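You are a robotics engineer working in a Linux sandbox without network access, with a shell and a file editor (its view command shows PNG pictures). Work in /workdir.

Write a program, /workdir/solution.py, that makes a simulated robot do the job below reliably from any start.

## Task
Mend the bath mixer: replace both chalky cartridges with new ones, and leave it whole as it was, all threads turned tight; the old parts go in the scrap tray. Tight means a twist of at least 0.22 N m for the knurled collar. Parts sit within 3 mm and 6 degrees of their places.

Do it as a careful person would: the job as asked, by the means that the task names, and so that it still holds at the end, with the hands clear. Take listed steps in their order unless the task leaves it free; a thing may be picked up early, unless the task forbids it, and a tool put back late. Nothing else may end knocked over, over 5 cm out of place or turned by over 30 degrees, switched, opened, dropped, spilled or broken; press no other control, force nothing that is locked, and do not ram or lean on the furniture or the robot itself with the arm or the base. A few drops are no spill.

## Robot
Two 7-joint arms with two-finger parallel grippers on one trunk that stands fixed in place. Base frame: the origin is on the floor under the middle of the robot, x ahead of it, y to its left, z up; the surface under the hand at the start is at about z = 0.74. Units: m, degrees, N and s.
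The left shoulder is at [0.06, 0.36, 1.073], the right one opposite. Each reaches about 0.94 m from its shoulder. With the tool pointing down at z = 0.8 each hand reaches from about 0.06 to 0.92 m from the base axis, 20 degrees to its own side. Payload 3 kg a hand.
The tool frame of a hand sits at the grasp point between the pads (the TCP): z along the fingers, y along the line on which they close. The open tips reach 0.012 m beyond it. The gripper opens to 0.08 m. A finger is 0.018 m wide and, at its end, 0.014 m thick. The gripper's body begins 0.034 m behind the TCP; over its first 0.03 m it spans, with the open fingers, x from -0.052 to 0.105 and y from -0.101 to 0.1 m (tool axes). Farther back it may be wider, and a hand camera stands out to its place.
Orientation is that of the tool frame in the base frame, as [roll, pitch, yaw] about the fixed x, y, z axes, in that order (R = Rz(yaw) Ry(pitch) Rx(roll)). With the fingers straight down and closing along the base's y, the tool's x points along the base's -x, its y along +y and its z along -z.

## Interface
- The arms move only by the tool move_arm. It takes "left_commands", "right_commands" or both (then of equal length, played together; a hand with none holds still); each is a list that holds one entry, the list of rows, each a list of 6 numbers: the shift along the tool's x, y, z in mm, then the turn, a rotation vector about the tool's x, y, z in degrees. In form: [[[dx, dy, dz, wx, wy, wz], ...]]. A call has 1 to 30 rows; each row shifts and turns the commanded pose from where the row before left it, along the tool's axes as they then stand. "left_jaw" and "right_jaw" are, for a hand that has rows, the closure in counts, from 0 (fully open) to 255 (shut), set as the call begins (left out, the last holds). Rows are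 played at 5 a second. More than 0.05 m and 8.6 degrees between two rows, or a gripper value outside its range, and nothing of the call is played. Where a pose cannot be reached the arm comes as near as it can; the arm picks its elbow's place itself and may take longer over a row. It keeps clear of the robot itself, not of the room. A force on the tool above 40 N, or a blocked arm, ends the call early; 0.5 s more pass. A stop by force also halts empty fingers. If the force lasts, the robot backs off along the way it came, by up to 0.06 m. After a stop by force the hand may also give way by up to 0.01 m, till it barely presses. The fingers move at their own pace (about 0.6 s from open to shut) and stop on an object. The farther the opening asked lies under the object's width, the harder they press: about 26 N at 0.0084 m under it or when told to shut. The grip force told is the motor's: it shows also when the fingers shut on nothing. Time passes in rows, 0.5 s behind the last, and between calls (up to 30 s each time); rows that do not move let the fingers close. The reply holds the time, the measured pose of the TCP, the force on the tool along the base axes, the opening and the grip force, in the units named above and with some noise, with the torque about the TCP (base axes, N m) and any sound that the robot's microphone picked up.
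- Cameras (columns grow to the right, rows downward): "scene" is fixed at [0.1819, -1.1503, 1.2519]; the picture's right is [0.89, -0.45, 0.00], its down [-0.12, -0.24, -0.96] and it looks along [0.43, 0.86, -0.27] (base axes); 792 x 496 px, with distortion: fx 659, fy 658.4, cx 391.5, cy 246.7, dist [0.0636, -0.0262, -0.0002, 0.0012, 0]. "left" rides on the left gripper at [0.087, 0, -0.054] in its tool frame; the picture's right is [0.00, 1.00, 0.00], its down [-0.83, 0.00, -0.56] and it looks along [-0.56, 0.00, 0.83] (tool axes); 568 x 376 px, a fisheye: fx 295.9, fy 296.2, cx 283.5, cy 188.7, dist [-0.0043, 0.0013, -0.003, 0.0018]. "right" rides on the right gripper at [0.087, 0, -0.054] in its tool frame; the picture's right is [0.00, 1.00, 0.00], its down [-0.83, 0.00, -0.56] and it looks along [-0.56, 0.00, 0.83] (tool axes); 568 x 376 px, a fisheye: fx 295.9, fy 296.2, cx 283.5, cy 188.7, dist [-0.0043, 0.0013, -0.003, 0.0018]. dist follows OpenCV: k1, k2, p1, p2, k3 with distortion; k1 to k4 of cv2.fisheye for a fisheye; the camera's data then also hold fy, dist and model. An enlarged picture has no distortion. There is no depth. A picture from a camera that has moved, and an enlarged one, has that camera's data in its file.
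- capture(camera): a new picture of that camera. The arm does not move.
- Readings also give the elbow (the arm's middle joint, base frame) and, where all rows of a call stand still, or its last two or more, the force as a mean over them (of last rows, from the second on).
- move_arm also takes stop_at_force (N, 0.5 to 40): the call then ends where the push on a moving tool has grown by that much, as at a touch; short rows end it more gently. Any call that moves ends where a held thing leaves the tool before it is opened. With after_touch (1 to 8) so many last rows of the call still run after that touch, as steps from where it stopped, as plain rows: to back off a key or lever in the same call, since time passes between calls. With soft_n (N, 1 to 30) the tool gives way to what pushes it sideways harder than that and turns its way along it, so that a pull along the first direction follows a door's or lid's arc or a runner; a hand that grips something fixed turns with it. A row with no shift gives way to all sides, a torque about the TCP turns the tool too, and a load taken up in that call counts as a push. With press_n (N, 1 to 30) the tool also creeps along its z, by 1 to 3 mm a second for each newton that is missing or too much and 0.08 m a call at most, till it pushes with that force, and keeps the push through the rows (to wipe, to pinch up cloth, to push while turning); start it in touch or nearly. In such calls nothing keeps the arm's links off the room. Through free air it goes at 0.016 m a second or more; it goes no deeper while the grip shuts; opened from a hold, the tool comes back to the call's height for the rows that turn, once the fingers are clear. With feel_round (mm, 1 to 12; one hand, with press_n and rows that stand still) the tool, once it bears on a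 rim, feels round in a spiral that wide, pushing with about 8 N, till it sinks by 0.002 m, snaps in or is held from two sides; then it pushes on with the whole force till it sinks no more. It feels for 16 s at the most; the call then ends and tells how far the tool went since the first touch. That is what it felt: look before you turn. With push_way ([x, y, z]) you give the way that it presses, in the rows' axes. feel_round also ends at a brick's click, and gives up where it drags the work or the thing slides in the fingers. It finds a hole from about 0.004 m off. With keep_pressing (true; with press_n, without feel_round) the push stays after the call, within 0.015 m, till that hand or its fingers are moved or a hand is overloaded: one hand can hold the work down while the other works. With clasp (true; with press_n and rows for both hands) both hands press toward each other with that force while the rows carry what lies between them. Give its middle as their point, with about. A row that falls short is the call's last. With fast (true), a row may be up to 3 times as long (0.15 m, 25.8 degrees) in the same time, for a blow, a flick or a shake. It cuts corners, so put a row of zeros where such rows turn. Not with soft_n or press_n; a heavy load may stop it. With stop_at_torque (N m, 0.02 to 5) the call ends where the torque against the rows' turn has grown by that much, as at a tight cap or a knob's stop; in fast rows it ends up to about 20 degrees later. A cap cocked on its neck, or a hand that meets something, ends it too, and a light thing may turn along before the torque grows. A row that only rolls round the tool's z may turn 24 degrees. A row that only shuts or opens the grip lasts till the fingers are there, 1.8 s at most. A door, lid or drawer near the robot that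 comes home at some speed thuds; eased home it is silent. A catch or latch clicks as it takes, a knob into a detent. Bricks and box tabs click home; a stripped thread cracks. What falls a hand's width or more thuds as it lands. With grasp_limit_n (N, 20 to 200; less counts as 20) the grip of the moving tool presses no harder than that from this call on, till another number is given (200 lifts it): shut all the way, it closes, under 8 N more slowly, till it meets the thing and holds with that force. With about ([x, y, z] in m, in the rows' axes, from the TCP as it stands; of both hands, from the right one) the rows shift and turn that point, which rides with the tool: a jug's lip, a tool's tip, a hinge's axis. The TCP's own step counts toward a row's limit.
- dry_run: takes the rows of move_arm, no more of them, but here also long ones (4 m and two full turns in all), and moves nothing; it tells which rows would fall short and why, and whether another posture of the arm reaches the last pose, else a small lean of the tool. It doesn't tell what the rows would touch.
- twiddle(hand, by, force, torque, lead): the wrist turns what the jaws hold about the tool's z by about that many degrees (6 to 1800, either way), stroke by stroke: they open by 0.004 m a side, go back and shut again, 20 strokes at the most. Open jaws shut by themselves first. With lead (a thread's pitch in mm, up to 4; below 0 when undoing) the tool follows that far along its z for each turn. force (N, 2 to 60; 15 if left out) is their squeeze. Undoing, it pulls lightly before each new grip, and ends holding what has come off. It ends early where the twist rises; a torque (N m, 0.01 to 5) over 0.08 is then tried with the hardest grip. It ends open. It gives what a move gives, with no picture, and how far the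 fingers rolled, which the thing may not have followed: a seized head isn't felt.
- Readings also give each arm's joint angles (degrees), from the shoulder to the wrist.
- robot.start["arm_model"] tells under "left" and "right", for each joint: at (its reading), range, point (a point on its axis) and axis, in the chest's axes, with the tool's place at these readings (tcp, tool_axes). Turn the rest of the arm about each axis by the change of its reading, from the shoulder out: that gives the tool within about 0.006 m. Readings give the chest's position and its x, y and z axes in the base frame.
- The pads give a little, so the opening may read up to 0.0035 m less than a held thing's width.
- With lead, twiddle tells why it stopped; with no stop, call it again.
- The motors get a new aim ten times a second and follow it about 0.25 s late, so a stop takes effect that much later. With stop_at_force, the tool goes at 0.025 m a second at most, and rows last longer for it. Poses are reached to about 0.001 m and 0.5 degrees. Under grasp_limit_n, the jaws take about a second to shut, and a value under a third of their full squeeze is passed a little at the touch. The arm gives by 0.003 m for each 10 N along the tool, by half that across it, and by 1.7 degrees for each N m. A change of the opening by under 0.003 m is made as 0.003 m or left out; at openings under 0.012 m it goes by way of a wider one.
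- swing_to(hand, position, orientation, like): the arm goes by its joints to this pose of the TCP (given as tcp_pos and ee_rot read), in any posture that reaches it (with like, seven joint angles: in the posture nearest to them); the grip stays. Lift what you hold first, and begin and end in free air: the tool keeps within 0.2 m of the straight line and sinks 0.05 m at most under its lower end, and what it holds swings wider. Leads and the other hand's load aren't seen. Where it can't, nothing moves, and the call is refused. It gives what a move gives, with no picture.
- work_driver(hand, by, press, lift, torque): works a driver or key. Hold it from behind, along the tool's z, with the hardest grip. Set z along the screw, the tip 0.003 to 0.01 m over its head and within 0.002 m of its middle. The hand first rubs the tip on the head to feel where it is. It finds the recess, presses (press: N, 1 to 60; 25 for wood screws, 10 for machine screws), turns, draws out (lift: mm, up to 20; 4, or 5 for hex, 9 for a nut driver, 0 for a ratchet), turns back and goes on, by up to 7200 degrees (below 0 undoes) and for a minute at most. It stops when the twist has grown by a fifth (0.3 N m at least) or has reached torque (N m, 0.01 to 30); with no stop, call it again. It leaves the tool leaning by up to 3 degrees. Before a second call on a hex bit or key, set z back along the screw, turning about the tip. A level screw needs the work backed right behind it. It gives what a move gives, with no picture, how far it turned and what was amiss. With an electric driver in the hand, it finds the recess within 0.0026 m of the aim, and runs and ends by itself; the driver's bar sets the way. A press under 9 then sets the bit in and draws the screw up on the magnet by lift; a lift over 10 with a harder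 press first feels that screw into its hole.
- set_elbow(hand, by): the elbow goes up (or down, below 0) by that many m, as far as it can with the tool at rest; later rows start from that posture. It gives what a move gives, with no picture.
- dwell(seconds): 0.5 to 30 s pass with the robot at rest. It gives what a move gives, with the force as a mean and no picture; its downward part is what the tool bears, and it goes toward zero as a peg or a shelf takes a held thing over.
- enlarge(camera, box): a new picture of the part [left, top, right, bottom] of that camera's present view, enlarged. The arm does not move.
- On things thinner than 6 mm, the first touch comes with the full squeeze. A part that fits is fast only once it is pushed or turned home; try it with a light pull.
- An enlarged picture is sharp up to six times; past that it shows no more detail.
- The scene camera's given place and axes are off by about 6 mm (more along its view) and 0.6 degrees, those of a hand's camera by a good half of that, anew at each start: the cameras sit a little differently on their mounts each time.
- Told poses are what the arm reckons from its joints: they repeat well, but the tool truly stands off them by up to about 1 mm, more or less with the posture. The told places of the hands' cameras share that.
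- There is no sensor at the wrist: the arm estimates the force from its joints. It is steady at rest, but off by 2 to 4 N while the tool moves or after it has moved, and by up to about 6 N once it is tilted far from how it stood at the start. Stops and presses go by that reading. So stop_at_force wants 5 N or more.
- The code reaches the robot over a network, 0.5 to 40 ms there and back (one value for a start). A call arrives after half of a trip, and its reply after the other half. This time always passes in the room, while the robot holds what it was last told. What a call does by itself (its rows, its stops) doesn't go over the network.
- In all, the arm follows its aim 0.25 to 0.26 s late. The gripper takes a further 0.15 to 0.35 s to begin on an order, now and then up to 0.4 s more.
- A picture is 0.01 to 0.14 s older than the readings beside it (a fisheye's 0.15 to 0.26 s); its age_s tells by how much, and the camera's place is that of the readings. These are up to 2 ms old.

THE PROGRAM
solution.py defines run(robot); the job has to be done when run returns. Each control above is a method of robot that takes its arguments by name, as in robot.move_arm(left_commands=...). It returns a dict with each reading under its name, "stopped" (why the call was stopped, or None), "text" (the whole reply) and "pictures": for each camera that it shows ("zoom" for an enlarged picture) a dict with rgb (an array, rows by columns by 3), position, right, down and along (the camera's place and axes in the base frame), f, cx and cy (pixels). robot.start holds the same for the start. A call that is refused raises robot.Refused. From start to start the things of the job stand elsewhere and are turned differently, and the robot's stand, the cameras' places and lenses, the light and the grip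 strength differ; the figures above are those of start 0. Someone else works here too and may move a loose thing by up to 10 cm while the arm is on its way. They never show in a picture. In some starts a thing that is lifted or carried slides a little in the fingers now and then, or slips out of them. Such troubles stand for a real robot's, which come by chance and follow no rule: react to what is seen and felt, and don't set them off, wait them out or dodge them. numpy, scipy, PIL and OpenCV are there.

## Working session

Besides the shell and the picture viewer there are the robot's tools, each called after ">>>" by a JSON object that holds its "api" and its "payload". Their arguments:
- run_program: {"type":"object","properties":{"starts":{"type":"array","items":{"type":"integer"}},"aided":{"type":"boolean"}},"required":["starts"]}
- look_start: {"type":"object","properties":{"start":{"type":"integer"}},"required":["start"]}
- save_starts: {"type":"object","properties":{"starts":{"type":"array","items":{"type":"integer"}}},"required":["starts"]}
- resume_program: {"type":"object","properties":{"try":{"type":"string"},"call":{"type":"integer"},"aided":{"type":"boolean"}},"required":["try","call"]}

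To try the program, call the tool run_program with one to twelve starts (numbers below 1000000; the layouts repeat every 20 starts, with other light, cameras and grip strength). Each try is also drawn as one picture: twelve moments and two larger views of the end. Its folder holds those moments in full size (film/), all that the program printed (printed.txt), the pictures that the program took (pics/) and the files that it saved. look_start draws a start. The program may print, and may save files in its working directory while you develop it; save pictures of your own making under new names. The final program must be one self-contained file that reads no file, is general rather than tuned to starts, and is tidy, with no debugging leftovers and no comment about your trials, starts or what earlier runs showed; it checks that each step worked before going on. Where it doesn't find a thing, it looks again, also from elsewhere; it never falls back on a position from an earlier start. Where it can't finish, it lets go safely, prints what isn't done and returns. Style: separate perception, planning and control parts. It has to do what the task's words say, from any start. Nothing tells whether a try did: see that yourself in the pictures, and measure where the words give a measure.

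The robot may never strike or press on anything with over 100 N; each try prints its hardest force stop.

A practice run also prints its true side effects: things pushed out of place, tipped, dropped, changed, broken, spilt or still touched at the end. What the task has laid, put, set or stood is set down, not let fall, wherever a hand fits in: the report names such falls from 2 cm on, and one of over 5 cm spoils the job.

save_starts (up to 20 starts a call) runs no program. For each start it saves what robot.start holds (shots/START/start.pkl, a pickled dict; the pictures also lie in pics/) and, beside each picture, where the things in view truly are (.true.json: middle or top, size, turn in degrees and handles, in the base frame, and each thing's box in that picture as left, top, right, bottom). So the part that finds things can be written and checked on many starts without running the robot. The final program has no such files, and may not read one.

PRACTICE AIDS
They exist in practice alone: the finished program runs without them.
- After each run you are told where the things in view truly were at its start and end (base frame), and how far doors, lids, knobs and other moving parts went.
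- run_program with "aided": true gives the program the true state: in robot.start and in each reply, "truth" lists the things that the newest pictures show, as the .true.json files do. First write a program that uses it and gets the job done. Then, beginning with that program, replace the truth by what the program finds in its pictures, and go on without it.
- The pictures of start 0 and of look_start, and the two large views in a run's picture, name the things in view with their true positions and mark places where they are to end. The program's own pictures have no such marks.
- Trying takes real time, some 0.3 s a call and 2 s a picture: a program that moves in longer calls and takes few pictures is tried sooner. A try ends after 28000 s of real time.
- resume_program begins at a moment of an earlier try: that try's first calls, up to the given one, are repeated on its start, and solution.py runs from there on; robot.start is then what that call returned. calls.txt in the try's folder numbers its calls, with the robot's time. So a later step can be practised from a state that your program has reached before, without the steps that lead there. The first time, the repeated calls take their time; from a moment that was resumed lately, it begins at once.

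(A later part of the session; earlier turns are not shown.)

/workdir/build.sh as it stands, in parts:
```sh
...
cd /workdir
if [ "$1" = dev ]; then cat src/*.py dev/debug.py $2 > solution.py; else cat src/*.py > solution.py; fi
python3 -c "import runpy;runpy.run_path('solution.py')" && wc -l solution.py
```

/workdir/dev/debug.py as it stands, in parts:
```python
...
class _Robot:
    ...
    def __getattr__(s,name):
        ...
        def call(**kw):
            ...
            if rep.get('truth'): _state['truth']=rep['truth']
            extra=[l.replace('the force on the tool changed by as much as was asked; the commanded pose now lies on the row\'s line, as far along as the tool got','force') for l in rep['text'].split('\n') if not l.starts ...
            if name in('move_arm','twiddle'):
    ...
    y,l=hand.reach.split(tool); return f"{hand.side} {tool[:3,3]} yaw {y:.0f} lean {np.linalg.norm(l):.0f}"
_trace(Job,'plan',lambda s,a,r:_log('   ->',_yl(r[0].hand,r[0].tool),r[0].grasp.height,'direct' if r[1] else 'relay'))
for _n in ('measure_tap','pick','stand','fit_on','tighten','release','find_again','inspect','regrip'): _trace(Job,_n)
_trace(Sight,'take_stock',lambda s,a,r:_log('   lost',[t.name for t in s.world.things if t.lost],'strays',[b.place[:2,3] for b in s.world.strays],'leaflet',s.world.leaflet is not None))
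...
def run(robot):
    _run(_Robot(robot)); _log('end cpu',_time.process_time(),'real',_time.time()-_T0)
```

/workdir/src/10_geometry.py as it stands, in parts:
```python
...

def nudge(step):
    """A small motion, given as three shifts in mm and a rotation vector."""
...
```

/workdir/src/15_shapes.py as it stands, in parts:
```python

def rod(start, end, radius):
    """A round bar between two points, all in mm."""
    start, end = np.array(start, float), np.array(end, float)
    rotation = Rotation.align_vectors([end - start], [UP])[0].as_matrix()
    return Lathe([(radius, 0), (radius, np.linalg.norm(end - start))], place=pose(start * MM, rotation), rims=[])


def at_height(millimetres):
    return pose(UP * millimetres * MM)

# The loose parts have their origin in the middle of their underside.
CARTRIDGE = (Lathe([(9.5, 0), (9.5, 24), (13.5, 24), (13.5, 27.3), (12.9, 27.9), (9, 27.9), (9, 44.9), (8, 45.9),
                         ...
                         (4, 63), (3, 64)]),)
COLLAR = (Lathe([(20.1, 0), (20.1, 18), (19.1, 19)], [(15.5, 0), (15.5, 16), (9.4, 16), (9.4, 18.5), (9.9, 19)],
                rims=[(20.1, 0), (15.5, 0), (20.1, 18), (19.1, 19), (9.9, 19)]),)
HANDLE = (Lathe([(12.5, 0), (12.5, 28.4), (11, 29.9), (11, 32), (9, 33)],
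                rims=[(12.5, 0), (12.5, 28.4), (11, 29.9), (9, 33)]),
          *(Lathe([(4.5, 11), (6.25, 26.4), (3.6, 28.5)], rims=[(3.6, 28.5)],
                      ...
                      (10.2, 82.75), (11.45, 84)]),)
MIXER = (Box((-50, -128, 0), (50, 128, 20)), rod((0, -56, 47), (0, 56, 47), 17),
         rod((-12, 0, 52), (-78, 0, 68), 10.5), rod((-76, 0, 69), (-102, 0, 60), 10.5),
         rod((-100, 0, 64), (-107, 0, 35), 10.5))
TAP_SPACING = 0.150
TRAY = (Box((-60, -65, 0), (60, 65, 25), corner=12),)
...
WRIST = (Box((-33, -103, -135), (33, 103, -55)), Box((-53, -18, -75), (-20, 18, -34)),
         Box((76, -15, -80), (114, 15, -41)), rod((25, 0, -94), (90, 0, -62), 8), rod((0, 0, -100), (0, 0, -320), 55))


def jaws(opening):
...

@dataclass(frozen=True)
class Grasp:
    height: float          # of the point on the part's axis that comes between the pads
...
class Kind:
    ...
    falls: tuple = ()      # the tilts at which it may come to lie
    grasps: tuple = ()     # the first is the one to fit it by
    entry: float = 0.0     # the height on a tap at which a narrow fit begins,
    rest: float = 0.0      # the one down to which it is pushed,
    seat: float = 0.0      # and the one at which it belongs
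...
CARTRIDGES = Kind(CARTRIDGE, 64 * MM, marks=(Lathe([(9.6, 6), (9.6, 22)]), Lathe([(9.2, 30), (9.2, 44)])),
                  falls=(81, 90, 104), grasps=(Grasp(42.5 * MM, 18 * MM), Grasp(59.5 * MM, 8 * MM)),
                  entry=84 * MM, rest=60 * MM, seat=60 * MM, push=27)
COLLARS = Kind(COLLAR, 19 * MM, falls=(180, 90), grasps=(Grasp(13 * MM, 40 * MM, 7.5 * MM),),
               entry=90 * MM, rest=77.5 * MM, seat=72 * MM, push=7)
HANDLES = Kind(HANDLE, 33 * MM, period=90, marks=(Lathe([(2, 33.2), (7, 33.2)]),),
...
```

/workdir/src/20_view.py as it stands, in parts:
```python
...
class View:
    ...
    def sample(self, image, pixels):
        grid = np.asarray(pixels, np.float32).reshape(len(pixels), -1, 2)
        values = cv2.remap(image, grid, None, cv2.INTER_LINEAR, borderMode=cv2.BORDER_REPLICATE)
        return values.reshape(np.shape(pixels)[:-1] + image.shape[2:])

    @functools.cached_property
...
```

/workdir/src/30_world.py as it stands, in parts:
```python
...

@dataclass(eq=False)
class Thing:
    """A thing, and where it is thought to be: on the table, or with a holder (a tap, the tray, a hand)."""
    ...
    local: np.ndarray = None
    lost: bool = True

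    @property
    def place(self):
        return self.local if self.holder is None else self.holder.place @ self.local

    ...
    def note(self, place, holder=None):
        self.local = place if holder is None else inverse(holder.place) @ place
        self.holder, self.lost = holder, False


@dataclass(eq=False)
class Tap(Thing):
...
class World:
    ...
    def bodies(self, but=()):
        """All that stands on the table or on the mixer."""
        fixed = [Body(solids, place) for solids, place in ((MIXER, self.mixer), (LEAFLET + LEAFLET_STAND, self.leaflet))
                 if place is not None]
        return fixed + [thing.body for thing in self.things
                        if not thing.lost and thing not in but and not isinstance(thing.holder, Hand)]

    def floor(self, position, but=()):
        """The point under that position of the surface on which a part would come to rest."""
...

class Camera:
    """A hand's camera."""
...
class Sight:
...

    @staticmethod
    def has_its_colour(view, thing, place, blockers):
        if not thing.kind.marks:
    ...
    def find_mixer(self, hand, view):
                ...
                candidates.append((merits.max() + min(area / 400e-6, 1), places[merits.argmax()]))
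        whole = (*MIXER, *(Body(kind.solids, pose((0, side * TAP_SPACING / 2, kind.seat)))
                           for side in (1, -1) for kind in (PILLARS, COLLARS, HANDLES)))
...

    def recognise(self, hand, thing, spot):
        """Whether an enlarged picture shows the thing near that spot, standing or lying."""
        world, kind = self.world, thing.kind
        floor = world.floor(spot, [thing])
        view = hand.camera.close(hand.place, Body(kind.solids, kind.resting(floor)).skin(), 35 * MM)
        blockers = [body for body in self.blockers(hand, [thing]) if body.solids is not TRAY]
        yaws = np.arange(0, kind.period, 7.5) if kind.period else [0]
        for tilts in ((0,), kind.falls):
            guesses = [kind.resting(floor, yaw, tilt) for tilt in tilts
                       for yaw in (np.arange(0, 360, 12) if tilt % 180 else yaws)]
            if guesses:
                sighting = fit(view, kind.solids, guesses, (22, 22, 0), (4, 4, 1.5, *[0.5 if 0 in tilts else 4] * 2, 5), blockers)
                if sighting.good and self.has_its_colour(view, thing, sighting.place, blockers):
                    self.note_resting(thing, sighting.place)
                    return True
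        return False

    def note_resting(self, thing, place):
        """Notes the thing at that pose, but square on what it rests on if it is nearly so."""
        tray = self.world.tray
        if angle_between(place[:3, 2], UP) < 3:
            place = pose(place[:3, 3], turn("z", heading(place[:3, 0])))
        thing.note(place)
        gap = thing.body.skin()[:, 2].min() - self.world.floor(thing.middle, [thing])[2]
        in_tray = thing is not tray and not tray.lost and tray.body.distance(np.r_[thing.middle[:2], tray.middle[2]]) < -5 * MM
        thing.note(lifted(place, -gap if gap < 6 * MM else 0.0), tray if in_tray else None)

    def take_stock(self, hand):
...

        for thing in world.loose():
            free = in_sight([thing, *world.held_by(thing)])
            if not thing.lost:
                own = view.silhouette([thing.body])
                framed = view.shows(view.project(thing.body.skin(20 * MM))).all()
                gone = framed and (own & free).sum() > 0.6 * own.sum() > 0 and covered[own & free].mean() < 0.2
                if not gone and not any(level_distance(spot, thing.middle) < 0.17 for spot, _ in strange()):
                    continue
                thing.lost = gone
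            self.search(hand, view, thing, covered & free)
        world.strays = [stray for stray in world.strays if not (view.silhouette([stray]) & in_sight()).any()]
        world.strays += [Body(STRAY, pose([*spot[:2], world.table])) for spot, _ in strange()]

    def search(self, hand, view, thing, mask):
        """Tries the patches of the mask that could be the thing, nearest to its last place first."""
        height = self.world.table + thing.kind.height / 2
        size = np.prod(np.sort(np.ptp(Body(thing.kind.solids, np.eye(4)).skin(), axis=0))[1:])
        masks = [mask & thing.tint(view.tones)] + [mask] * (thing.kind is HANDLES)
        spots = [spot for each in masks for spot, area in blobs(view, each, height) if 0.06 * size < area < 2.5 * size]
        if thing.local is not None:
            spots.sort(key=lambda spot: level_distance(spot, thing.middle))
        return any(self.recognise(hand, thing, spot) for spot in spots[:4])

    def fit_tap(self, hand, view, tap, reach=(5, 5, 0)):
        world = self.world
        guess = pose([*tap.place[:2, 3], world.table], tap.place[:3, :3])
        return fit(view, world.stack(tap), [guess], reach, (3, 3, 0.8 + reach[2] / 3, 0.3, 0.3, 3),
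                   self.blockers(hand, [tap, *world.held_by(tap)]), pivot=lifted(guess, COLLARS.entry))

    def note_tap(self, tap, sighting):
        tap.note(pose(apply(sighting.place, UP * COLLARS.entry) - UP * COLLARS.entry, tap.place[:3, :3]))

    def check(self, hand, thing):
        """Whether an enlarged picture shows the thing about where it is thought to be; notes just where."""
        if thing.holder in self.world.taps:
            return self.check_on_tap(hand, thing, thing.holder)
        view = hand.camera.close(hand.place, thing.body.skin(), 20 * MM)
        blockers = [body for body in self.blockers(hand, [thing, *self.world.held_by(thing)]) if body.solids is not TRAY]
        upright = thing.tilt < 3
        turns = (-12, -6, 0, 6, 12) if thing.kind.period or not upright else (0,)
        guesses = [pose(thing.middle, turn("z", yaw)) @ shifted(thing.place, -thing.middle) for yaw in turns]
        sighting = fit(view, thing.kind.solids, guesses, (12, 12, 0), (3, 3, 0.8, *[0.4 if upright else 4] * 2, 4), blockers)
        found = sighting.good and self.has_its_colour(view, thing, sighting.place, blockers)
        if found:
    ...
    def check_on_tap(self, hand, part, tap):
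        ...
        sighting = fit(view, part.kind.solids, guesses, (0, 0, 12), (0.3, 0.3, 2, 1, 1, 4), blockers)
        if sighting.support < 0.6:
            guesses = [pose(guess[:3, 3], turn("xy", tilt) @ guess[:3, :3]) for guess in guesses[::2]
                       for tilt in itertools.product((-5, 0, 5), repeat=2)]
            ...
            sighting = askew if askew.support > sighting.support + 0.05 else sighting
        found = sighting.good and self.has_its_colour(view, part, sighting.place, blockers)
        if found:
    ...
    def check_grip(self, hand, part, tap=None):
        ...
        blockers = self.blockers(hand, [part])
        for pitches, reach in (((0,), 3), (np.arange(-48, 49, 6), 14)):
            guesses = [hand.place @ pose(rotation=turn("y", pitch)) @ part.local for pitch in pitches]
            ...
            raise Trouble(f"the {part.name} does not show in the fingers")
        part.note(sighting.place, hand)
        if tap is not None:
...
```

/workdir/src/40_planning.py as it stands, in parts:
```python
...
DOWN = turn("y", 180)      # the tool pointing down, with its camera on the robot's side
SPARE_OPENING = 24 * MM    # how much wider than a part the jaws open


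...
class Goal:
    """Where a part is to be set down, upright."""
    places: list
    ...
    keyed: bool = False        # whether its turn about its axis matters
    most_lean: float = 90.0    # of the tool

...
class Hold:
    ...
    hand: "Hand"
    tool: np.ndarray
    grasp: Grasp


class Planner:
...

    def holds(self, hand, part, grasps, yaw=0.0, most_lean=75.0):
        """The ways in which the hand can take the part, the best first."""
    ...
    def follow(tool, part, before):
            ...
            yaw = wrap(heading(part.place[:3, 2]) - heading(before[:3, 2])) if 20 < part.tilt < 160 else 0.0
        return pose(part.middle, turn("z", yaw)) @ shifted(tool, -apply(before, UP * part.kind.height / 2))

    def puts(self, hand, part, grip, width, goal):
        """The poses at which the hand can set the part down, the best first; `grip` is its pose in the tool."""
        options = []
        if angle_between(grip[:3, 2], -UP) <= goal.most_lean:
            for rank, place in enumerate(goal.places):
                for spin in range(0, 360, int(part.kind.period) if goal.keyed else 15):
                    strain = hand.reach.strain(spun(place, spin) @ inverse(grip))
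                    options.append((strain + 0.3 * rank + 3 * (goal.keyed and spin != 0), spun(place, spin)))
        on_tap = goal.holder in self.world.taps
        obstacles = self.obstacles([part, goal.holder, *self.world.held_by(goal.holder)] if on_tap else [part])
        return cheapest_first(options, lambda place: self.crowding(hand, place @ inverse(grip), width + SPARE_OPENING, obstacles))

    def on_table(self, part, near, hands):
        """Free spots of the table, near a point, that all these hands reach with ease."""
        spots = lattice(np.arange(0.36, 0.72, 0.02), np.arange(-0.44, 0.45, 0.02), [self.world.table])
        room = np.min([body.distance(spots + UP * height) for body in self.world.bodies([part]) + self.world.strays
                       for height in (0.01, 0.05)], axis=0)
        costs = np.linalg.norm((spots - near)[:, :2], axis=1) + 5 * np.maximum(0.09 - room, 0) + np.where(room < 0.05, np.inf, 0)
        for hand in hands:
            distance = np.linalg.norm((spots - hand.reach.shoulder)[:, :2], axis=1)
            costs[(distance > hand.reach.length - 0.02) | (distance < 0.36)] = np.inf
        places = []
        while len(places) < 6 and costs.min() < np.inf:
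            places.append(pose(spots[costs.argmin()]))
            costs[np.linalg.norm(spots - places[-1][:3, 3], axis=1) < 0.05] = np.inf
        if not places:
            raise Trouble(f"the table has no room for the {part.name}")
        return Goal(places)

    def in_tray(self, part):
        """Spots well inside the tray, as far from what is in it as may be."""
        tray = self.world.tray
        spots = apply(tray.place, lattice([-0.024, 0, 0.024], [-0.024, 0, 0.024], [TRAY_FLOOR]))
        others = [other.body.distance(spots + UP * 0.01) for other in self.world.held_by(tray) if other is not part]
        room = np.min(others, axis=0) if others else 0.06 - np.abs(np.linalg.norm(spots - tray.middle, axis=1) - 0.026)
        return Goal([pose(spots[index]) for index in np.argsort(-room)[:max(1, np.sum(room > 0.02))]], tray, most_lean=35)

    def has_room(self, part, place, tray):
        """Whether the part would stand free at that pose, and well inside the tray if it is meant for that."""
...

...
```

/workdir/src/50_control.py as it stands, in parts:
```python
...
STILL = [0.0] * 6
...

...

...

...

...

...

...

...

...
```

```bash
cd /workdir && cat > /tmp/p2.py <<'EOF'
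import sys; sys.path.insert(0,'/tmp')
from ed import sub, between
C='src/50_control.py'; J='src/60_job.py'; W='src/30_world.py'; P='src/40_planning.py'; S='src/15_shapes.py'; G='src/10_geometry.py'; V='src/20_view.py'

# ---- geometry and shapes
sub(G,'''def nudge(step):''','''def swivelled(matrix, point, degrees):
    """The pose turned about the upright line through a point."""
    return pose(point, turn("z", degrees)) @ shifted(matrix, -point)


def backed(tool, distance):
    """The pose drawn back along its own z axis."""
    return tool @ pose(-UP * distance)


def turn_onto(start, end):
    """The least turn that takes one direction into another."""
    return Rotation.align_vectors([end], [start])[0].as_matrix()


def nudge(step):''')
between(S,'def rod(','def at_height(','''def rod(start, end, radius):
    """A round bar between two points, all in mm."""
    along = np.subtract(end, start)
    place = pose(np.array(start) * MM, turn_onto(UP, along))
    return Lathe([(radius, 0), (radius, np.linalg.norm(along))], place=place, rims=[])


''')
between(S,'def at_height(','# The loose parts','')
between(S,'COLLAR = ','HANDLE = ','''COLLAR = (Lathe([(19.35, 0), (20.1, 0.75), (20.1, 18), (19.1, 19)],
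                [(16.7, 0), (15.5, 1.25), (15.5, 16), (10.6, 16), (9.4, 17.2), (9.4, 18.5), (9.9, 19)],
                rims=[(19.35, 0), (16.7, 0), (15.5, 1.25), (20.1, 0.75), (10.6, 16), (9.4, 17.2), (20.1, 18),
                      (19.1, 19), (9.9, 19)]),)
''')
sub(S,'rims=[(12.5, 0), (12.5, 28.4), (11, 29.9), (9, 33)]','rims=[(5.65, 0), (12.5, 0), (12.5, 28.4), (11, 29.9), (9, 33)]')
sub(S,'''rod((0, 0, -100), (0, 0, -320), 55))
''','''rod((0, 0, -100), (0, 0, -320), 55))
JOINT = (Lathe([(0, -75), (38, -65), (65, -38), (75, 0)]),)    # the lower half of a ball round the wrist's middle
''')
sub(S,'''    grasps: tuple = ()     # the first is the one to fit it by
''','''    grasps: tuple = ()     # the first is the one to fit it by
    low_grasps: tuple = () # further ones, for when it lies
''')
sub(S,'''Grasp(59.5 * MM, 8 * MM)),
                  entry=84 * MM, rest=60 * MM, seat=60 * MM, push=27)''','''Grasp(59.5 * MM, 8 * MM)),
                  low_grasps=(Grasp(12 * MM, 19 * MM),), entry=84 * MM, rest=60 * MM, seat=60 * MM, push=27)''')
sub(S,'seat=72 * MM, push=7','seat=71.5 * MM, push=7')
sub(V,'''        grid = np.asarray(pixels, np.float32).reshape(len(pixels), -1, 2)
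        values = cv2.remap(image, grid, None, cv2.INTER_LINEAR, borderMode=cv2.BORDER_REPLICATE)
        return values.reshape(np.shape(pixels)[:-1] + image.shape[2:])
''','''        shape = np.shape(pixels)[:-1] + image.shape[2:]
        if not len(pixels):
            return np.zeros(shape)
        grid = np.asarray(pixels, np.float32).reshape(len(pixels), -1, 2)
        return cv2.remap(image, grid, None, cv2.INTER_LINEAR, borderMode=cv2.BORDER_REPLICATE).reshape(shape)
''')

# ---- world
sub(W,'''    lost: bool = True

    @property
    def place(self):''','''    lost: bool = True
    rested: np.ndarray = None    # its last pose out of a hand

    @property
    def place(self):''')
sub(W,'''        self.holder, self.lost = holder, False
''','''        self.holder, self.lost = holder, False
        if not isinstance(holder, Hand):
            self.rested = place
''')
between(W,'    def floor(self, position','class Camera:','''    def surfaces(self, but=()):
        """The things on which a part may come to rest, each with the height at which it does and its colour."""
        board = [] if self.mixer is None else [(Body(BOARD, self.mixer), 20 * MM, wooden)]
        others = (self.tray, TRAY_FLOOR), (self.block, BLOCKS.height)
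        return board + [(thing.body, height, thing.tint) for thing, height in others
                        if not thing.lost and thing not in but]

    def floor(self, position, but=()):
        """The point under that position at which a part would come to rest."""
        position = np.array([*position[:2], self.table])
        heights = [height for body, height, _ in self.surfaces(but) if body.distance(position + UP * MM) < 0]
        return position + UP * max(heights, default=0)


''')
sub(S,'''MIXER = (Box((-50, -128, 0), (50, 128, 20)), rod((0, -56, 47), (0, 56, 47), 17),
         rod((-12, 0, 52), (-78, 0, 68), 10.5), rod((-76, 0, 69), (-102, 0, 60), 10.5),
         rod((-100, 0, 64), (-107, 0, 35), 10.5))
''','''BOARD = (Box((-50, -128, 0), (50, 128, 20)),)
PIPES = (rod((0, -56, 47), (0, 56, 47), 17), rod((-12, 0, 52), (-78, 0, 68), 10.5),
         rod((-76, 0, 69), (-102, 0, 60), 10.5), rod((-100, 0, 64), (-107, 0, 35), 10.5))
''')
sub(W,'''        fixed = [Body(solids, place) for solids, place in ((MIXER, self.mixer), (LEAFLET + LEAFLET_STAND, self.leaflet))
                 if place is not None]
''','''        fixtures = (BOARD, self.mixer), (PIPES, self.mixer), (LEAFLET + LEAFLET_STAND, self.leaflet)
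        fixed = [Body(solids, place) for solids, place in fixtures if place is not None]
''')
sub(W,'whole = (*MIXER, ','whole = (*BOARD, *PIPES, ')
between(W,'    def recognise(','    def note_resting(','''    def recognise(self, hand, thing, spot):
        """The best that an enlarged picture shows of the thing near that spot: standing, lying or leaning."""
        world, kind = self.world, thing.kind
        floor = world.floor(spot, [thing])
        view = hand.camera.close(hand.place, Body(kind.solids, kind.resting(floor)).skin(), 35 * MM)
        blockers = [body for body in self.blockers(hand, [thing]) if body.solids is not TRAY]
        cases = [(floor, (0,), 0.5)] + [(floor, kind.falls, 4)] * bool(kind.falls)
        near = [body for body in world.bodies([thing]) if body.distance(floor + UP * 10 * MM) < 30 * MM]
        if kind.falls and near:
            cases += [(floor * [1, 1, 0] + UP * world.table, (22, 45, 67, 112, 135, 157), 9)]
        best = Sighting(None, 0.0)
        for ground, tilts, doubt in cases:
            guesses = [kind.resting(ground, yaw, tilt) for tilt in tilts
                       for yaw in (range(0, 360, 12) if tilt % 180 else np.arange(0, kind.period or 1, 7.5))]
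            sighting = fit(view, kind.solids, guesses, (22, 22, 0), (4, 4, max(1.5, doubt / 2), doubt, doubt, 5), blockers)
            if sighting.support > best.support and self.has_its_colour(view, thing, sighting.place, blockers):
                best = sighting
            if best.support > 0.62:
                break
        return best

''')
between(W,'        for thing in world.loose():\n','    def fit_tap(','''        for thing in world.loose():
            free = in_sight([thing, *world.held_by(thing)])
            if not thing.lost:
                own = view.silhouette([thing.body])
                framed = view.shows(view.project(thing.body.skin(20 * MM))).all()
                gone = framed and (own & free).sum() > 0.6 * own.sum() > 0 and covered[own & free].mean() < 0.2
                if not gone and not any(level_distance(spot, thing.middle) < 0.17 for spot, _ in strange()):
                    continue
                thing.lost = gone
            self.search(hand, view, thing, covered & free, area)
        world.strays = [stray for stray in world.strays if not (view.silhouette([stray]) & in_sight()).any()]
        world.strays += [Body(STRAY, pose([*spot[:2], world.table])) for spot, _ in strange()]

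    def search(self, hand, view, thing, on_table, area):
        """Tries the patches of a wide picture that could be the thing, nearest to its last place first."""
        world, kind = self.world, thing.kind
        masks = [(on_table, 0.0)]
        if thing.lost and thing in world.parts:
            upon = [body for body in self.blockers(hand) if not any(body.solids is flat for flat in (BOARD, TRAY, BLOCK))]
            clear = area & ~view.silhouette(upon, 3)
            masks += [(clear & view.silhouette([body]) & ~tint(view.tones) & (on_table | view.covered), height)
                      for body, height, tint in world.surfaces()]
        size = np.prod(np.sort(np.ptp(Body(kind.solids, np.eye(4)).skin(), axis=0))[1:])
        tinted = True if kind is HANDLES else thing.tint(view.tones)
        spots = [spot for mask, height in masks for spot, extent in blobs(view, mask & tinted, world.table + height + kind.height / 3)
                 if 0.05 * size < extent < 2.5 * size]
        if thing.local is not None:
            spots.sort(key=lambda spot: level_distance(spot, thing.middle))
        best, tried = Sighting(None, 0.0), []
        for spot in spots:
            if best.support < 0.55 and len(tried) < 4 and all(level_distance(spot, other) > 0.015 for other in tried):
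                tried.append(spot)
                best = max(best, self.recognise(hand, thing, spot), key=lambda sighting: sighting.support)
        if best.good:
            self.note_resting(thing, best.place)

''')
sub(W,'''            self.search(hand, view, thing, covered & free, area)''','''            self.search(hand, view, thing, covered, free)''')
sub(W,'''    def search(self, hand, view, thing, on_table, area):
        """Tries the patches of a wide picture that could be the thing, nearest to its last place first."""
        world, kind = self.world, thing.kind
        masks = [(on_table, 0.0)]''','''    def search(self, hand, view, thing, covered, free):
        """Tries the patches of a wide picture that could be the thing, nearest to its last place first."""
        world, kind = self.world, thing.kind
        masks = [(covered & free, 0.0)]''')
sub(W,'''            clear = area & ~view.silhouette(upon, 3)
            masks += [(clear & view.silhouette([body]) & ~tint(view.tones) & (on_table | view.covered), height)
''','''            clear = covered & ~view.silhouette(upon, 3)
            masks += [(clear & view.silhouette([body], 5) & ~tint(view.tones), height)
''')
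sub(W,'''        upright = thing.tilt < 3
        turns = (-12, -6, 0, 6, 12) if thing.kind.period or not upright else (0,)
        guesses = [pose(thing.middle, turn("z", yaw)) @ shifted(thing.place, -thing.middle) for yaw in turns]
        sighting = fit(view, thing.kind.solids, guesses, (12, 12, 0), (3, 3, 0.8, *[0.4 if upright else 4] * 2, 4), blockers)
''','''        level = abs(wrap(thing.tilt, 180)) < 3
        turns = (-12, -6, 0, 6, 12) if thing.kind.period or not level else (0,)
        guesses = [swivelled(thing.place, thing.middle, yaw) for yaw in turns]
        doubt = (3, 3, 0.8, 0.4, 0.4, 4) if level else (3, 3, 1.5, 4, 4, 4)
        sighting = fit(view, thing.kind.solids, guesses, (12, 12, 0), doubt, blockers)
''')
sub(W,'''        if angle_between(place[:3, 2], UP) < 3:
            place = pose(place[:3, 3], turn("z", heading(place[:3, 0])))
''','''        if abs(place[2, 2]) > np.cos(np.radians(3)):
            place = pose(place[:3, 3], turn_onto(place[:3, 2], UP * np.sign(place[2, 2])) @ place[:3, :3])
''')
sub(W,'''        thing.note(lifted(place, -gap if gap < 6 * MM else 0.0), tray if in_tray else None)''',
'''        thing.note(lifted(place, -gap if abs(gap) < 6 * MM else 0.0), tray if in_tray else None)''')
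between(W,'        if sighting.support < 0.6:\n','        found = sighting.good and self.has_its_colour(view, part','''        if sighting.support < 0.55:
            middle = apply(centred, UP * part.kind.height / 2)
            guesses = [pose(middle, turn("yz", (tilt, way)) @ turn("z", -way)) @ shifted(guess, -middle)
                       for guess in guesses[::3] for tilt in (6, 16, 28) for way in range(0, 360, 45)]
            askew = fit(view, part.kind.solids, guesses, (8, 8, 20), (2, 2, 2, 5, 5, 5), blockers)
            sighting = askew if askew.support > sighting.support + 0.05 else sighting
''')
between(W,'        for pitches, reach in (((0,), 3)','        part.note(sighting.place, hand)','''        rotation = turn_onto(part.local[:3, 2], part.local[:3, 2] * [1, 0, 1]) @ part.local[:3, :3]
        centred = pose(part.local[:3, 3] * [1, 0, 1], rotation)
        sighting = Sighting(None, 0.0)
        for pitches, reach in (((0,), (3, 1.2, 3)), (range(-48, 49, 6), (14, 0, 22))):
            if sighting.support < 0.55:
                guesses = [hand.place @ pose(rotation=turn("y", pitch)) @ centred for pitch in pitches]
                other = fit(view, part.kind.solids, guesses, reach, (3, 0.7, 3, 1, 4, 4), blockers, pivot=hand.place)
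                sighting = other if other.support > sighting.support + 0.03 else sighting
        if sighting.support < 0.35:
            raise Trouble(f"the {part.name} does not show in the fingers")
''')

# ---- planning
sub(P,'''SPARE_OPENING = 24 * MM    # how much wider than a part the jaws open
''','''SPARE_OPENING = 24 * MM    # how much wider than a part the jaws open,
TIGHT_OPENING = 10 * MM    # and how much where there is little room
CARRY_HEIGHT = 38 * MM     # of a load over the table
FREE_HEIGHT = 0.16         # of an empty hand over the table
MEETING = np.array([0.45, 0.0, 0.0])    # over this point one hand passes a part to the other
CELL = 4 * MM              # of the map of heights, which begins at this corner:
MAP_CORNER = np.array([-0.1, -0.9])
''')
sub(P,'''    """Where a part is to be set down, upright."""''','''    """Where a part is to be set down."""''')
sub(P,'most_lean: float = 90.0','most_lean: float = 55.0')
sub(P,'''    tool: np.ndarray
    grasp: Grasp
''','''    tool: np.ndarray
    grasp: Grasp
    opening: float
''')
between(P,'    def holds(self','    @staticmethod\n    def follow','''    def holds(self, hand, part):
        """The ways in which the hand can take the part, the best first."""
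        place, kind, options = part.place, part.kind, []
        on_tap, lying = part.holder in self.world.taps, 20 < part.tilt < 160
        screwed = on_tap and kind is COLLARS and not lying
        if kind.period:
            closings = [(spun(place, 45 + 90 * quarter)[:3, 1], 0) for quarter in range(4)]
        elif lying:
            across = unit(np.cross(place[:3, 2], UP))
            closings = [(turn("z", side + off) @ across, abs(off) / 4) for side in (0, 180) for off in (0, -15, 15)]
        else:
            closings = [(turn("z", angle)[:, 1], 0) for angle in range(0, 360, 15)]
        grasps = kind.grasps[:1] if on_tap else kind.low_grasps * lying + kind.grasps
        leans = (0,) if screwed else (0, -6, 6, -12, 12, -20, 20, -30, 30, 40, 50)
        floor = min(self.world.floor(part.middle)[2], part.body.skin()[:, 2].min())
        for (rank, grasp), (closing, skew), lean in itertools.product(enumerate(grasps), closings, leans):
            if abs(closing[2]) < 0.4:
                tool = backed(tool_pose(apply(place, UP * grasp.height), heading(closing) - 90, lean), grasp.beyond)
                tool = lifted(tool, max(0.0, floor + 2.5 * MM - Body(FINGER[:1], tool).skin(40 * MM)[:, 2].min()))
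                cost = hand.reach.strain(tool, hand.reach.easy_yaw * screwed) + 5 * rank + skew
                options += [(cost + extra, Hold(hand, tool, grasp, grasp.width + spare))
                            for spare, extra in ((SPARE_OPENING, 0), (TIGHT_OPENING, 4))]
        obstacles = self.obstacles([part, part.holder, *self.world.held_by(part.holder)] if on_tap else [part])
        return cheapest_first(options, lambda hold: self.crowding(hand, hold.tool, hold.opening, obstacles))

''')
sub(P,'''        return pose(part.middle, turn("z", yaw)) @ shifted(tool, -apply(before, UP * part.kind.height / 2))
''','''        return swivelled(shifted(tool, part.middle - apply(before, UP * part.kind.height / 2)), part.middle, yaw)
''')
between(P,'    def puts(self','    def on_table(','''    def puts(self, hand, part, grip, width, goal):
        """The poses at which the hand can set the part down, the best first; `grip` is its pose in the tool."""
        kind, options, on_tap = part.kind, [], goal.holder in self.world.taps
        firm = abs(inverse(grip)[2, 3] - kind.grasps[0].height - kind.grasps[0].beyond) < 6 * MM
        for (rank, place), spin in itertools.product(enumerate(goal.places), range(0, 360, 90 if goal.keyed else 15)):
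            place = swivelled(place, apply(place, UP * kind.height / 2), spin)
            tool = place @ inverse(grip)
            if angle_between(tool[:3, 2], -UP) <= goal.most_lean and (firm or not on_tap):
                options.append((hand.reach.strain(tool) + 0.3 * rank + 3 * (goal.keyed and spin != 0), place))
        obstacles = self.obstacles([part, goal.holder, *self.world.held_by(goal.holder)] if on_tap else [part])

        def crowding(place):
            if not on_tap and not self.has_room(part, place, goal.holder):
                return np.inf
            return self.crowding(hand, place @ inverse(grip), width + SPARE_OPENING, obstacles)

        return cheapest_first(options, crowding)

    @staticmethod
    def takes(taker, part, grip, width):
        """The ways in which the other hand can take the part out of a hand, in that hand's tool frame."""
        options, giver = [], Body(jaws(width + SPARE_OPENING) + WRIST, np.eye(4))
        spins = heading(inverse(grip)[:3, 1]) + np.arange(0, 360, part.kind.period or 30)
        for (rank, grasp), spin, lean in itertools.product(enumerate(part.kind.grasps), spins, (0, -12, 12, -25, 25)):
            tool = grip @ backed(tool_pose(UP * grasp.height, spin, lean), grasp.beyond)
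            options.append((5 * rank + abs(lean) / 4, Hold(taker, tool, grasp, grasp.width + SPARE_OPENING)))

        def crowding(hold):
            skin = Body(jaws(hold.opening), hold.tool).skin(), Body(WRIST, hold.tool).skin(10 * MM)
            shifts = 0, -0.02 * hold.tool[:3, 2], -0.05 * hold.tool[:3, 2], 0.02 * UP, 0.05 * UP
            gap = min(giver.distance(np.vstack(skin) + shift).min() for shift in shifts)
            return np.inf if gap < 4 * MM else max(0.0, 8 * MM - gap) / MM

        return cheapest_first(options, crowding)

    def meetings(self, giver, part, grip, width, taker):
        """Poses at which a hand can hold out its part, each with the hold that the other takes, the best first."""
        relief, toward = self.relief(), unit((taker.reach.shoulder - giver.reach.shoulder) * [0, 1, 0])
        options = []
        for rank, hold in enumerate(itertools.islice(self.takes(taker, part, grip, width), 4)):
            for roll in range(0, 360, 15):
                tool = pose(MEETING + UP * self.world.table, turn("y", roll) @ turn_onto(UP - hold.tool[:3, 2], toward))
                load = Body(jaws(width + SPARE_OPENING) + (Body(part.kind.solids, grip),), tool)
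                lift = max(self.lift(giver, load, relief, CARRY_HEIGHT),
                           *(self.lift(taker, Body(jaws(hold.opening), backed(tool @ hold.tool, back)), relief, CARRY_HEIGHT)
                             for back in (0, 0.06, 0.12)))
                tool = lifted(tool, lift + 0.01)
                strain = sum(hand.reach.strain(place, hand.reach.easy_yaw) for hand, place in ((giver, tool), (taker, tool @ hold.tool)))
                options.append((strain + 0.3 * rank + lift / 0.03, (tool, Hold(taker, tool @ hold.tool, hold.grasp, hold.opening))))
        return cheapest_first(options, lambda option: 0)

    @staticmethod
    def set_at(part, spot, upright):
        """The part's pose on a level surface at that spot: upright, or as it last lay."""
        if upright or angle_between(part.rested[:3, 2], UP) < 20:
            return pose(spot)
        place = pose(-part.rested[:3, 2] * part.kind.height / 2, part.rested[:3, :3])
        return shifted(place, spot - UP * Body(part.kind.solids, place).skin()[:, 2].min())

''')
sub(P,'    def on_table(self, part, near, hands):','    def on_table(self, part, near, hands, upright=True):')
between(P,'        places = []\n        while len(places) < 6','    def in_tray(','''        chosen = []
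        while len(chosen) < 6 and costs.min() < np.inf:
            chosen.append(spots[costs.argmin()])
            costs[np.linalg.norm(spots - chosen[-1], axis=1) < 0.05] = np.inf
        if not chosen:
            raise Trouble(f"the table has no room for the {part.name}")
        return Goal([self.set_at(part, spot, upright) for spot in chosen])

''')
sub(P,'''        return Goal([pose(spots[index]) for index in np.argsort(-room)[:max(1, np.sum(room > 0.02))]], tray, most_lean=35)''',
'''        return Goal([self.set_at(part, spot, False) for spot in spots[np.argsort(-room)]], tray, most_lean=35)''')
between(P,'    def route(self',None,'''    def relief(self):
        """For each cell of a map, the height that a hand or its load has to keep there."""
        obstacles, relief = self.obstacles(), np.zeros((400, 450), np.float32)
        np.maximum.at(relief, self.cells(obstacles, relief), obstacles[:, 2] + 12 * MM)
        return cv2.dilate(relief, disc(4))

    @staticmethod
    def cells(points, relief):
        return tuple(np.clip((points[:, :2] - MAP_CORNER) / CELL, 0, np.array(relief.shape) - 1).astype(int).T)

    def lift(self, hand, gripper, relief, least):
        """How far the gripper and the wrist have to rise to keep over the relief and `least` over the table."""
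        tool = gripper.place
        skin = np.vstack([body.skin(12 * MM) for body in (gripper, Body(WRIST, tool), Body(JOINT, pose(hand.reach.wrist(tool))))])
        return float((np.maximum(relief[self.cells(skin, relief)], self.world.table + least) - skin[:, 2]).max())

    def route(self, hand, target):
        """Poses that lead from over the hand to over the target, above all that stands between; a load is kept low."""
        load = tuple(Body(part.kind.solids, part.local) for part in self.world.held_by(hand))
        way, relief = [hand.place, *hand.reach.way(hand.place, target, 0.025, 8)], self.relief()
        solids, least = (jaws(hand.width) + load, CARRY_HEIGHT) if load else (jaws(FULL_OPENING), FREE_HEIGHT)
        straight = np.array([tool[2, 3] for tool in way])
        heights = straight + [self.lift(hand, Body(solids, tool), relief, least) for tool in way]
        heights = np.max([heights, np.r_[heights[1:], 0], np.r_[0, heights[:-1]]], axis=0)
        kept = [0, -1] if load else slice(None)
        heights[kept] = np.maximum(heights, straight)[kept]
        heights = np.minimum(np.maximum.accumulate(heights), np.maximum.accumulate(heights[::-1])[::-1])
        return [lifted(tool, rise) for tool, rise in zip(way, heights - straight)]
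''')

# ---- control
between(C,'    def move(self, target','    def shift(','''    def way(self, poses, step, turn_step):
        return [tool for before, after in zip([self.place, *poses], poses)
                for tool in self.reach.way(before, after, step, turn_step)]

    def move(self, *poses, step=0.035, **options):
        return self.play(rows_through(self.place, self.way(poses, step, 8.4)) + [STILL], **options)

''')
sub(C,'self.move(shifted(self.place, offset), step, **options)','self.move(shifted(self.place, offset), step=step, **options)')
sub(C,'''        way = [tool for before, after in zip([self.place, *poses], poses) for tool in self.reach.way(before, after, 0.4, 60)]
        return "fall short" not in self.robot.dry_run(**{f"{self.side}_commands": [rows_through(self.place, way)]})["text"]
''','''        rows = rows_through(self.place, self.way(poses, 0.4, 60))
        return "fall short" not in self.robot.dry_run(**{f"{self.side}_commands": [rows]})["text"]
''')
between(C,'    def push(self','    def feel_round(','''    def push(self, force, depth, miss=lambda: np.zeros(3)):
        """Goes down step by step until the tool bears what `force` gives or has gone that deep, and lets off again.

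        The arm bends sideways under load, so each step also takes up the offset that `miss` gives.
        """
        start, unloaded, sent = self.place[:3, 3], self.force, np.zeros(3)
        while -sent[2] < depth + 0.03:
            load = self.force - unloaded
            if load[2] > force() or start[2] - self.place[2, 3] > depth:
                break
            aside = load * [1, 1, 0]
            step = 0.7 * miss() + unit(aside) * max(0.0, np.linalg.norm(aside) - 3.5) * GIVE
            step[2] = -2 * MM if load[2] < 21 else -1.2 * MM
            if self.shift(step, 1.2 * MM):
                return
            sent += step
        self.shift(self.place[:3, 3] - start - sent, 3 * MM)

''')
sub(C,'PUSH_STEP = 2 * MM\n','')
sub(C,'''    def twiddle(self''','''    def tug(self):
        """Pulls lightly at what the jaws hold; tells whether it came along, and lets off if not."""
        height, unloaded = self.place[2, 3], self.force[2]
        stopped = self.shift(UP * 6 * MM, 2 * MM)
        came = self.place[2, 3] > height + 4 * MM and self.force[2] > unloaded - 6
        if not came and not stopped:
            self.shift(UP * (self.place[2, 3] - height - 6 * MM), 2 * MM)
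        return came

    def twiddle(self''')

# ---- job
between(J,'    def travel(self','    def feel_for_part(','''    def travel(self, hand, target, opening=None):
        """Goes over the top of all that stands in between, and down to the target."""
        self.make_room(hand)
        if level_distance(hand.place[:3, 3], target[:3, 3]) > 3 * MM or angle_between(hand.place[:3, 0], target[:3, 0]) > 3:
            route = self.planner.route(hand, target)
            if route[0][2, 3] > hand.place[2, 3] + 2 * MM:
                self.go(hand, route[0], step=0.02)
            self.go(hand, *route[1:], step=0.03, opening=opening)
        self.go(hand, target, step=0.015, opening=opening)

    def go(self, hand, *poses, **options):
        stopped = hand.move(*poses, **options)
        self.feel_for_part(hand)
        if stopped or np.linalg.norm((hand.place - poses[-1])[:3, 3]) > 0.01:
            raise Trouble(f"the {hand.side} hand did not get there ({stopped or 'out of reach'})")

''')
sub(J,'''    def make_room(self, hand):
        for other in self.hands:
            if other is not hand:
                self.retire(other)
''','''    def other(self, hand):
        return self.hands[hand is self.hands[0]]

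    def make_room(self, hand):
        self.retire(self.other(hand))
''')
sub(J,'yaw * roomy, lean) @ pose(-UP * distance)','yaw * roomy, lean)\n            tool = backed(tool, distance)')
between(J,'    def find_again(','    def measure_tap(','''    def find_again(self, part):
        """Looks for a lost part: on the tap near which it was last, if so, and then on the table."""
        for tap in self.world.taps:
            if level_distance(part.middle, tap.middle) < 0.05:
                for hand in itertools.islice(self.tap_views(tap), 1, 3):
                    if self.sight.check_on_tap(hand, part, tap):
                        return
        self.seek([part], part.middle)

''')
between(J,'    def plan(self','    def draw_off(','''    def stages(self, part, hand, goal):
        """Where the hand may take the part, by preference.

        That is to its goal; upright to the table, where the hand nearest to the goal can take it afresh;
        to the other hand, which can turn it over; or just as it lies to a free spot of the table.
        """
        hands = hand, self.nearest_hands(goal.places[0][:3, 3])[0]
        near = sum(each.reach.shoulder for each in hands) * [0, 0.3, 0] + [0.48, 0, 0]
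        standing, lying = (self.planner.on_table(part, near, hands, upright) for upright in (True, False))
        return goal, standing, self.other(hand), lying

    def onward(self, hand, part, grip, width, stage):
        """The poses at which the hand can leave the part at that stage, the best first."""
        if stage in self.hands:
            return (tool for tool, _ in self.planner.meetings(hand, part, grip, width, stage))
        return (place @ inverse(grip) for place in self.planner.puts(hand, part, grip, width, stage))

    def plan(self, part, goal):
        """The hold with which the part gets to the best stage."""
        hands = self.nearest_hands(part.middle)
        holds = {hand: Lazy(self.planner.holds(hand, part), 16) for hand in hands}
        for stages in zip(*(self.stages(part, hand, goal) for hand in hands)):
            for hand, stage in zip(hands, stages):
                for hold in holds[hand]:
                    take, grip = hold.tool, inverse(hold.tool) @ part.place
                    for put in itertools.islice(self.onward(hand, part, grip, hold.grasp.width, stage), 2):
                        if self.can_follow(hand, [lifted(take, 0.15), take, lifted(take, 0.1), lifted(put, 0.06), put]):
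                            return hold
        raise Trouble(f"no hand finds a way to move the {part.name}")

    def approach(self, hold, part):
        """Brings the open hand over the part and looks whether all is as it was thought to be."""
        hand, before = hold.hand, part.place
        if part.holder not in self.world.taps:
            self.travel(hand, lifted(hold.tool, max(LOOK_HEIGHT, self.world.table + 0.21 - hold.tool[2, 3])), FULL_OPENING)
            self.sight.take_stock(hand)
            if part.lost or level_distance(part.place[:3, 3], before[:3, 3]) > 0.01:
                raise Trouble(f"the {part.name} has moved")
            if self.planner.crowding(hand, hold.tool, hold.opening, self.planner.obstacles([part])) == np.inf:
                raise Trouble(f"something has come in the way of the {part.name}")
        self.travel(hand, lifted(hold.tool, LOOK_HEIGHT), max(hold.opening, LOOK_OPENING))
        if not self.sight.check(hand, part):
            self.world.lose(part)
            raise Trouble(f"the {part.name} has gone")
        hold.tool = self.planner.follow(hold.tool, part, before)
        self.go(hand, lifted(hold.tool, hand.place[2, 3] - hold.tool[2, 3]), opening=hold.opening)

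    def close_on(self, hold, part):
        hand = hold.hand
        self.go(hand, hold.tool, step=0.005, stop_at_force=9)
        hand.align(lambda: hold.tool[:3, 3] - hand.place[:3, 3], 0.7 * MM)
        hand.set_jaws(0.0)
        if not -4 * MM < hand.width - hold.grasp.width < (10 if 20 < part.tilt < 160 else 3) * MM:
            hand.set_jaws(hold.opening)
            raise Trouble(f"the fingers missed the {part.name}")

    def pick(self, hold, part):
        """Takes the part off the table or off its tap."""
        hand, tap = hold.hand, part.holder
        self.approach(hold, part)
        self.close_on(hold, part)
        if tap in self.world.taps:
            if part.kind is COLLARS and part.local[2, 3] < COLLARS.rest + 3 * MM:
                self.unscrew(hand, tap)
            part.note(part.place, hand)
            self.draw_off(hand, part, tap)
            hand.unwind()
        else:
            part.note(part.place, hand)
            self.go(hand, lifted(hand.place, 0.02), step=0.005)

''')
sub(J,"        holds = {hand: Lazy(self.planner.holds(hand, part), 16) for hand in hands}\n","")
sub(J,"for hold in holds[hand]:","for hold in itertools.islice(self.planner.holds(hand, part), 16):")
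between(J,'    def draw_off(','    def unscrew(','''    def draw_off(self, hand, part, tap):
        """Pulls the held part up till it is clear of the tap; lets go if it sticks."""
        if hand.shift(UP * (self.world.top(tap) + 0.012 - part.place[2, 3]), 0.005):
            self.feel_for_part(hand)
            hand.set_jaws(part.kind.grasps[0].width + SPARE_OPENING)
            self.world.lose(part)
            raise Trouble(f"the {part.name} did not come along")

''')
between(J,'            if collar.local[2, 3] > COLLARS.rest - 0.7 * MM:','        hand.set_jaws(grasp.width + SPARE_OPENING)\n        raise','''            start = hand.place[2, 3]
            if collar.local[2, 3] > COLLARS.rest - 0.7 * MM and hand.tug():
                collar.note(lifted(collar.place, hand.place[2, 3] - start), tap)
                return
''')
between(J,'    def put(self','    def carry(','''    def put(self, hand, part, goal):
        """Sets the part that the hand holds down at the goal; tells whether the hand found a way to."""
        for place in itertools.islice(self.planner.puts(hand, part, part.local, hand.width, goal), 6):
            tool = place @ inverse(part.local)
            if self.can_follow(hand, [lifted(hand.place, 0.03), lifted(tool, 0.06), tool]):
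                if goal.holder in self.world.taps:
                    self.fit_on(hand, part, place, goal.holder)
                else:
                    self.survey_spot(hand, part, place, goal.holder)
                    self.stand(hand, part, place, goal.holder)
                return True
        return False

    def hand_over(self, giver, part, taker):
        """Lets the other hand take the part by its top; tells whether the two found a way to."""
        grip = part.local
        meetings = itertools.islice(self.planner.meetings(giver, part, grip, giver.width, taker), 12)
        tool, hold = next(((tool, hold) for tool, hold in meetings
                           if self.can_follow(giver, [lifted(giver.place, 0.06), tool, backed(tool, 0.1)])
                           and taker.can_follow([backed(hold.tool, 0.12), hold.tool])), (None, None))
        if hold is None:
            return False
        self.travel(giver, tool)
        self.sight.check_grip(giver, part)
        if angle_between(grip[:3, 2], part.local[:3, 2]) > 4 or np.linalg.norm((grip - part.local)[:3, 3]) > 3 * MM:
            raise Trouble(f"the {part.name} has slid in the fingers")
        point = UP * hold.grasp.height
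        hold.tool = shifted(hold.tool, apply(part.place, point) - apply(tool @ grip, point))
        try:
            self.go(taker, lifted(backed(hold.tool, 0.12), 0.05), backed(hold.tool, 0.12), opening=hold.opening)
            self.go(taker, backed(hold.tool, 0.05), step=0.015)
            self.close_on(hold, part)
            giver.set_jaws(giver.width + SPARE_OPENING)
            part.note(part.place, taker)
        finally:
            empty = self.other(part.holder)
            empty.move(backed(empty.place, 0.1), step=0.012)
        return True

    def survey_spot(self, hand, part, place, tray):
        """Carries the part over its spot, and looks whether that is still free, and still in the tray."""
        tool = place @ inverse(part.local)
        self.travel(hand, lifted(tool, CARRY_HEIGHT))
        self.sight.check_grip(hand, part)
        self.sight.take_stock(hand)
        if tray is not None and not tray.lost and not self.sight.check(hand, tray):
            self.world.lose(tray)
        if not self.planner.has_room(part, place, tray) or self.planner.crowding(
                hand, tool, hand.width + SPARE_OPENING, self.planner.obstacles([part])) == np.inf:
            raise Trouble(f"the spot for the {part.name} is no longer fit")

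''')
between(J,'    def stand(self','    def fit_on(','''    def stand(self, hand, part, place, tray):
        """Sets the part down on the table or in the tray."""
        for _ in range(3):
            self.carry(hand, part, lifted(place, 4 * MM))
            hand.push(lambda: 3.5, 10 * MM)
            self.feel_for_part(hand)
            self.sight.check_grip(hand, part)
            offset = (part.place - place)[:3, 3]
            if angle_between(part.place[:3, 2], place[:3, 2]) < 5 and abs(offset[2]) < 3 * MM:
                return self.release(hand, part, shifted(place, offset * [1, 1, 0]), tray)
            self.go(hand, lifted(hand.place, 0.015), step=0.005)
        raise Trouble(f"the {part.name} does not come to stand")

''')
between(J,'        self.travel(hand, at(top + 0.025)','    def release(','''        def force():
            return kind.push if height() < kind.entry - 4 * MM else min(kind.push, 15)

        self.travel(hand, at(top + 0.015) @ inverse(part.local))
        for attempt in range(3):
            self.sight.check_grip(hand, part, tap)
            self.carry(hand, part, at(top + 0.006))
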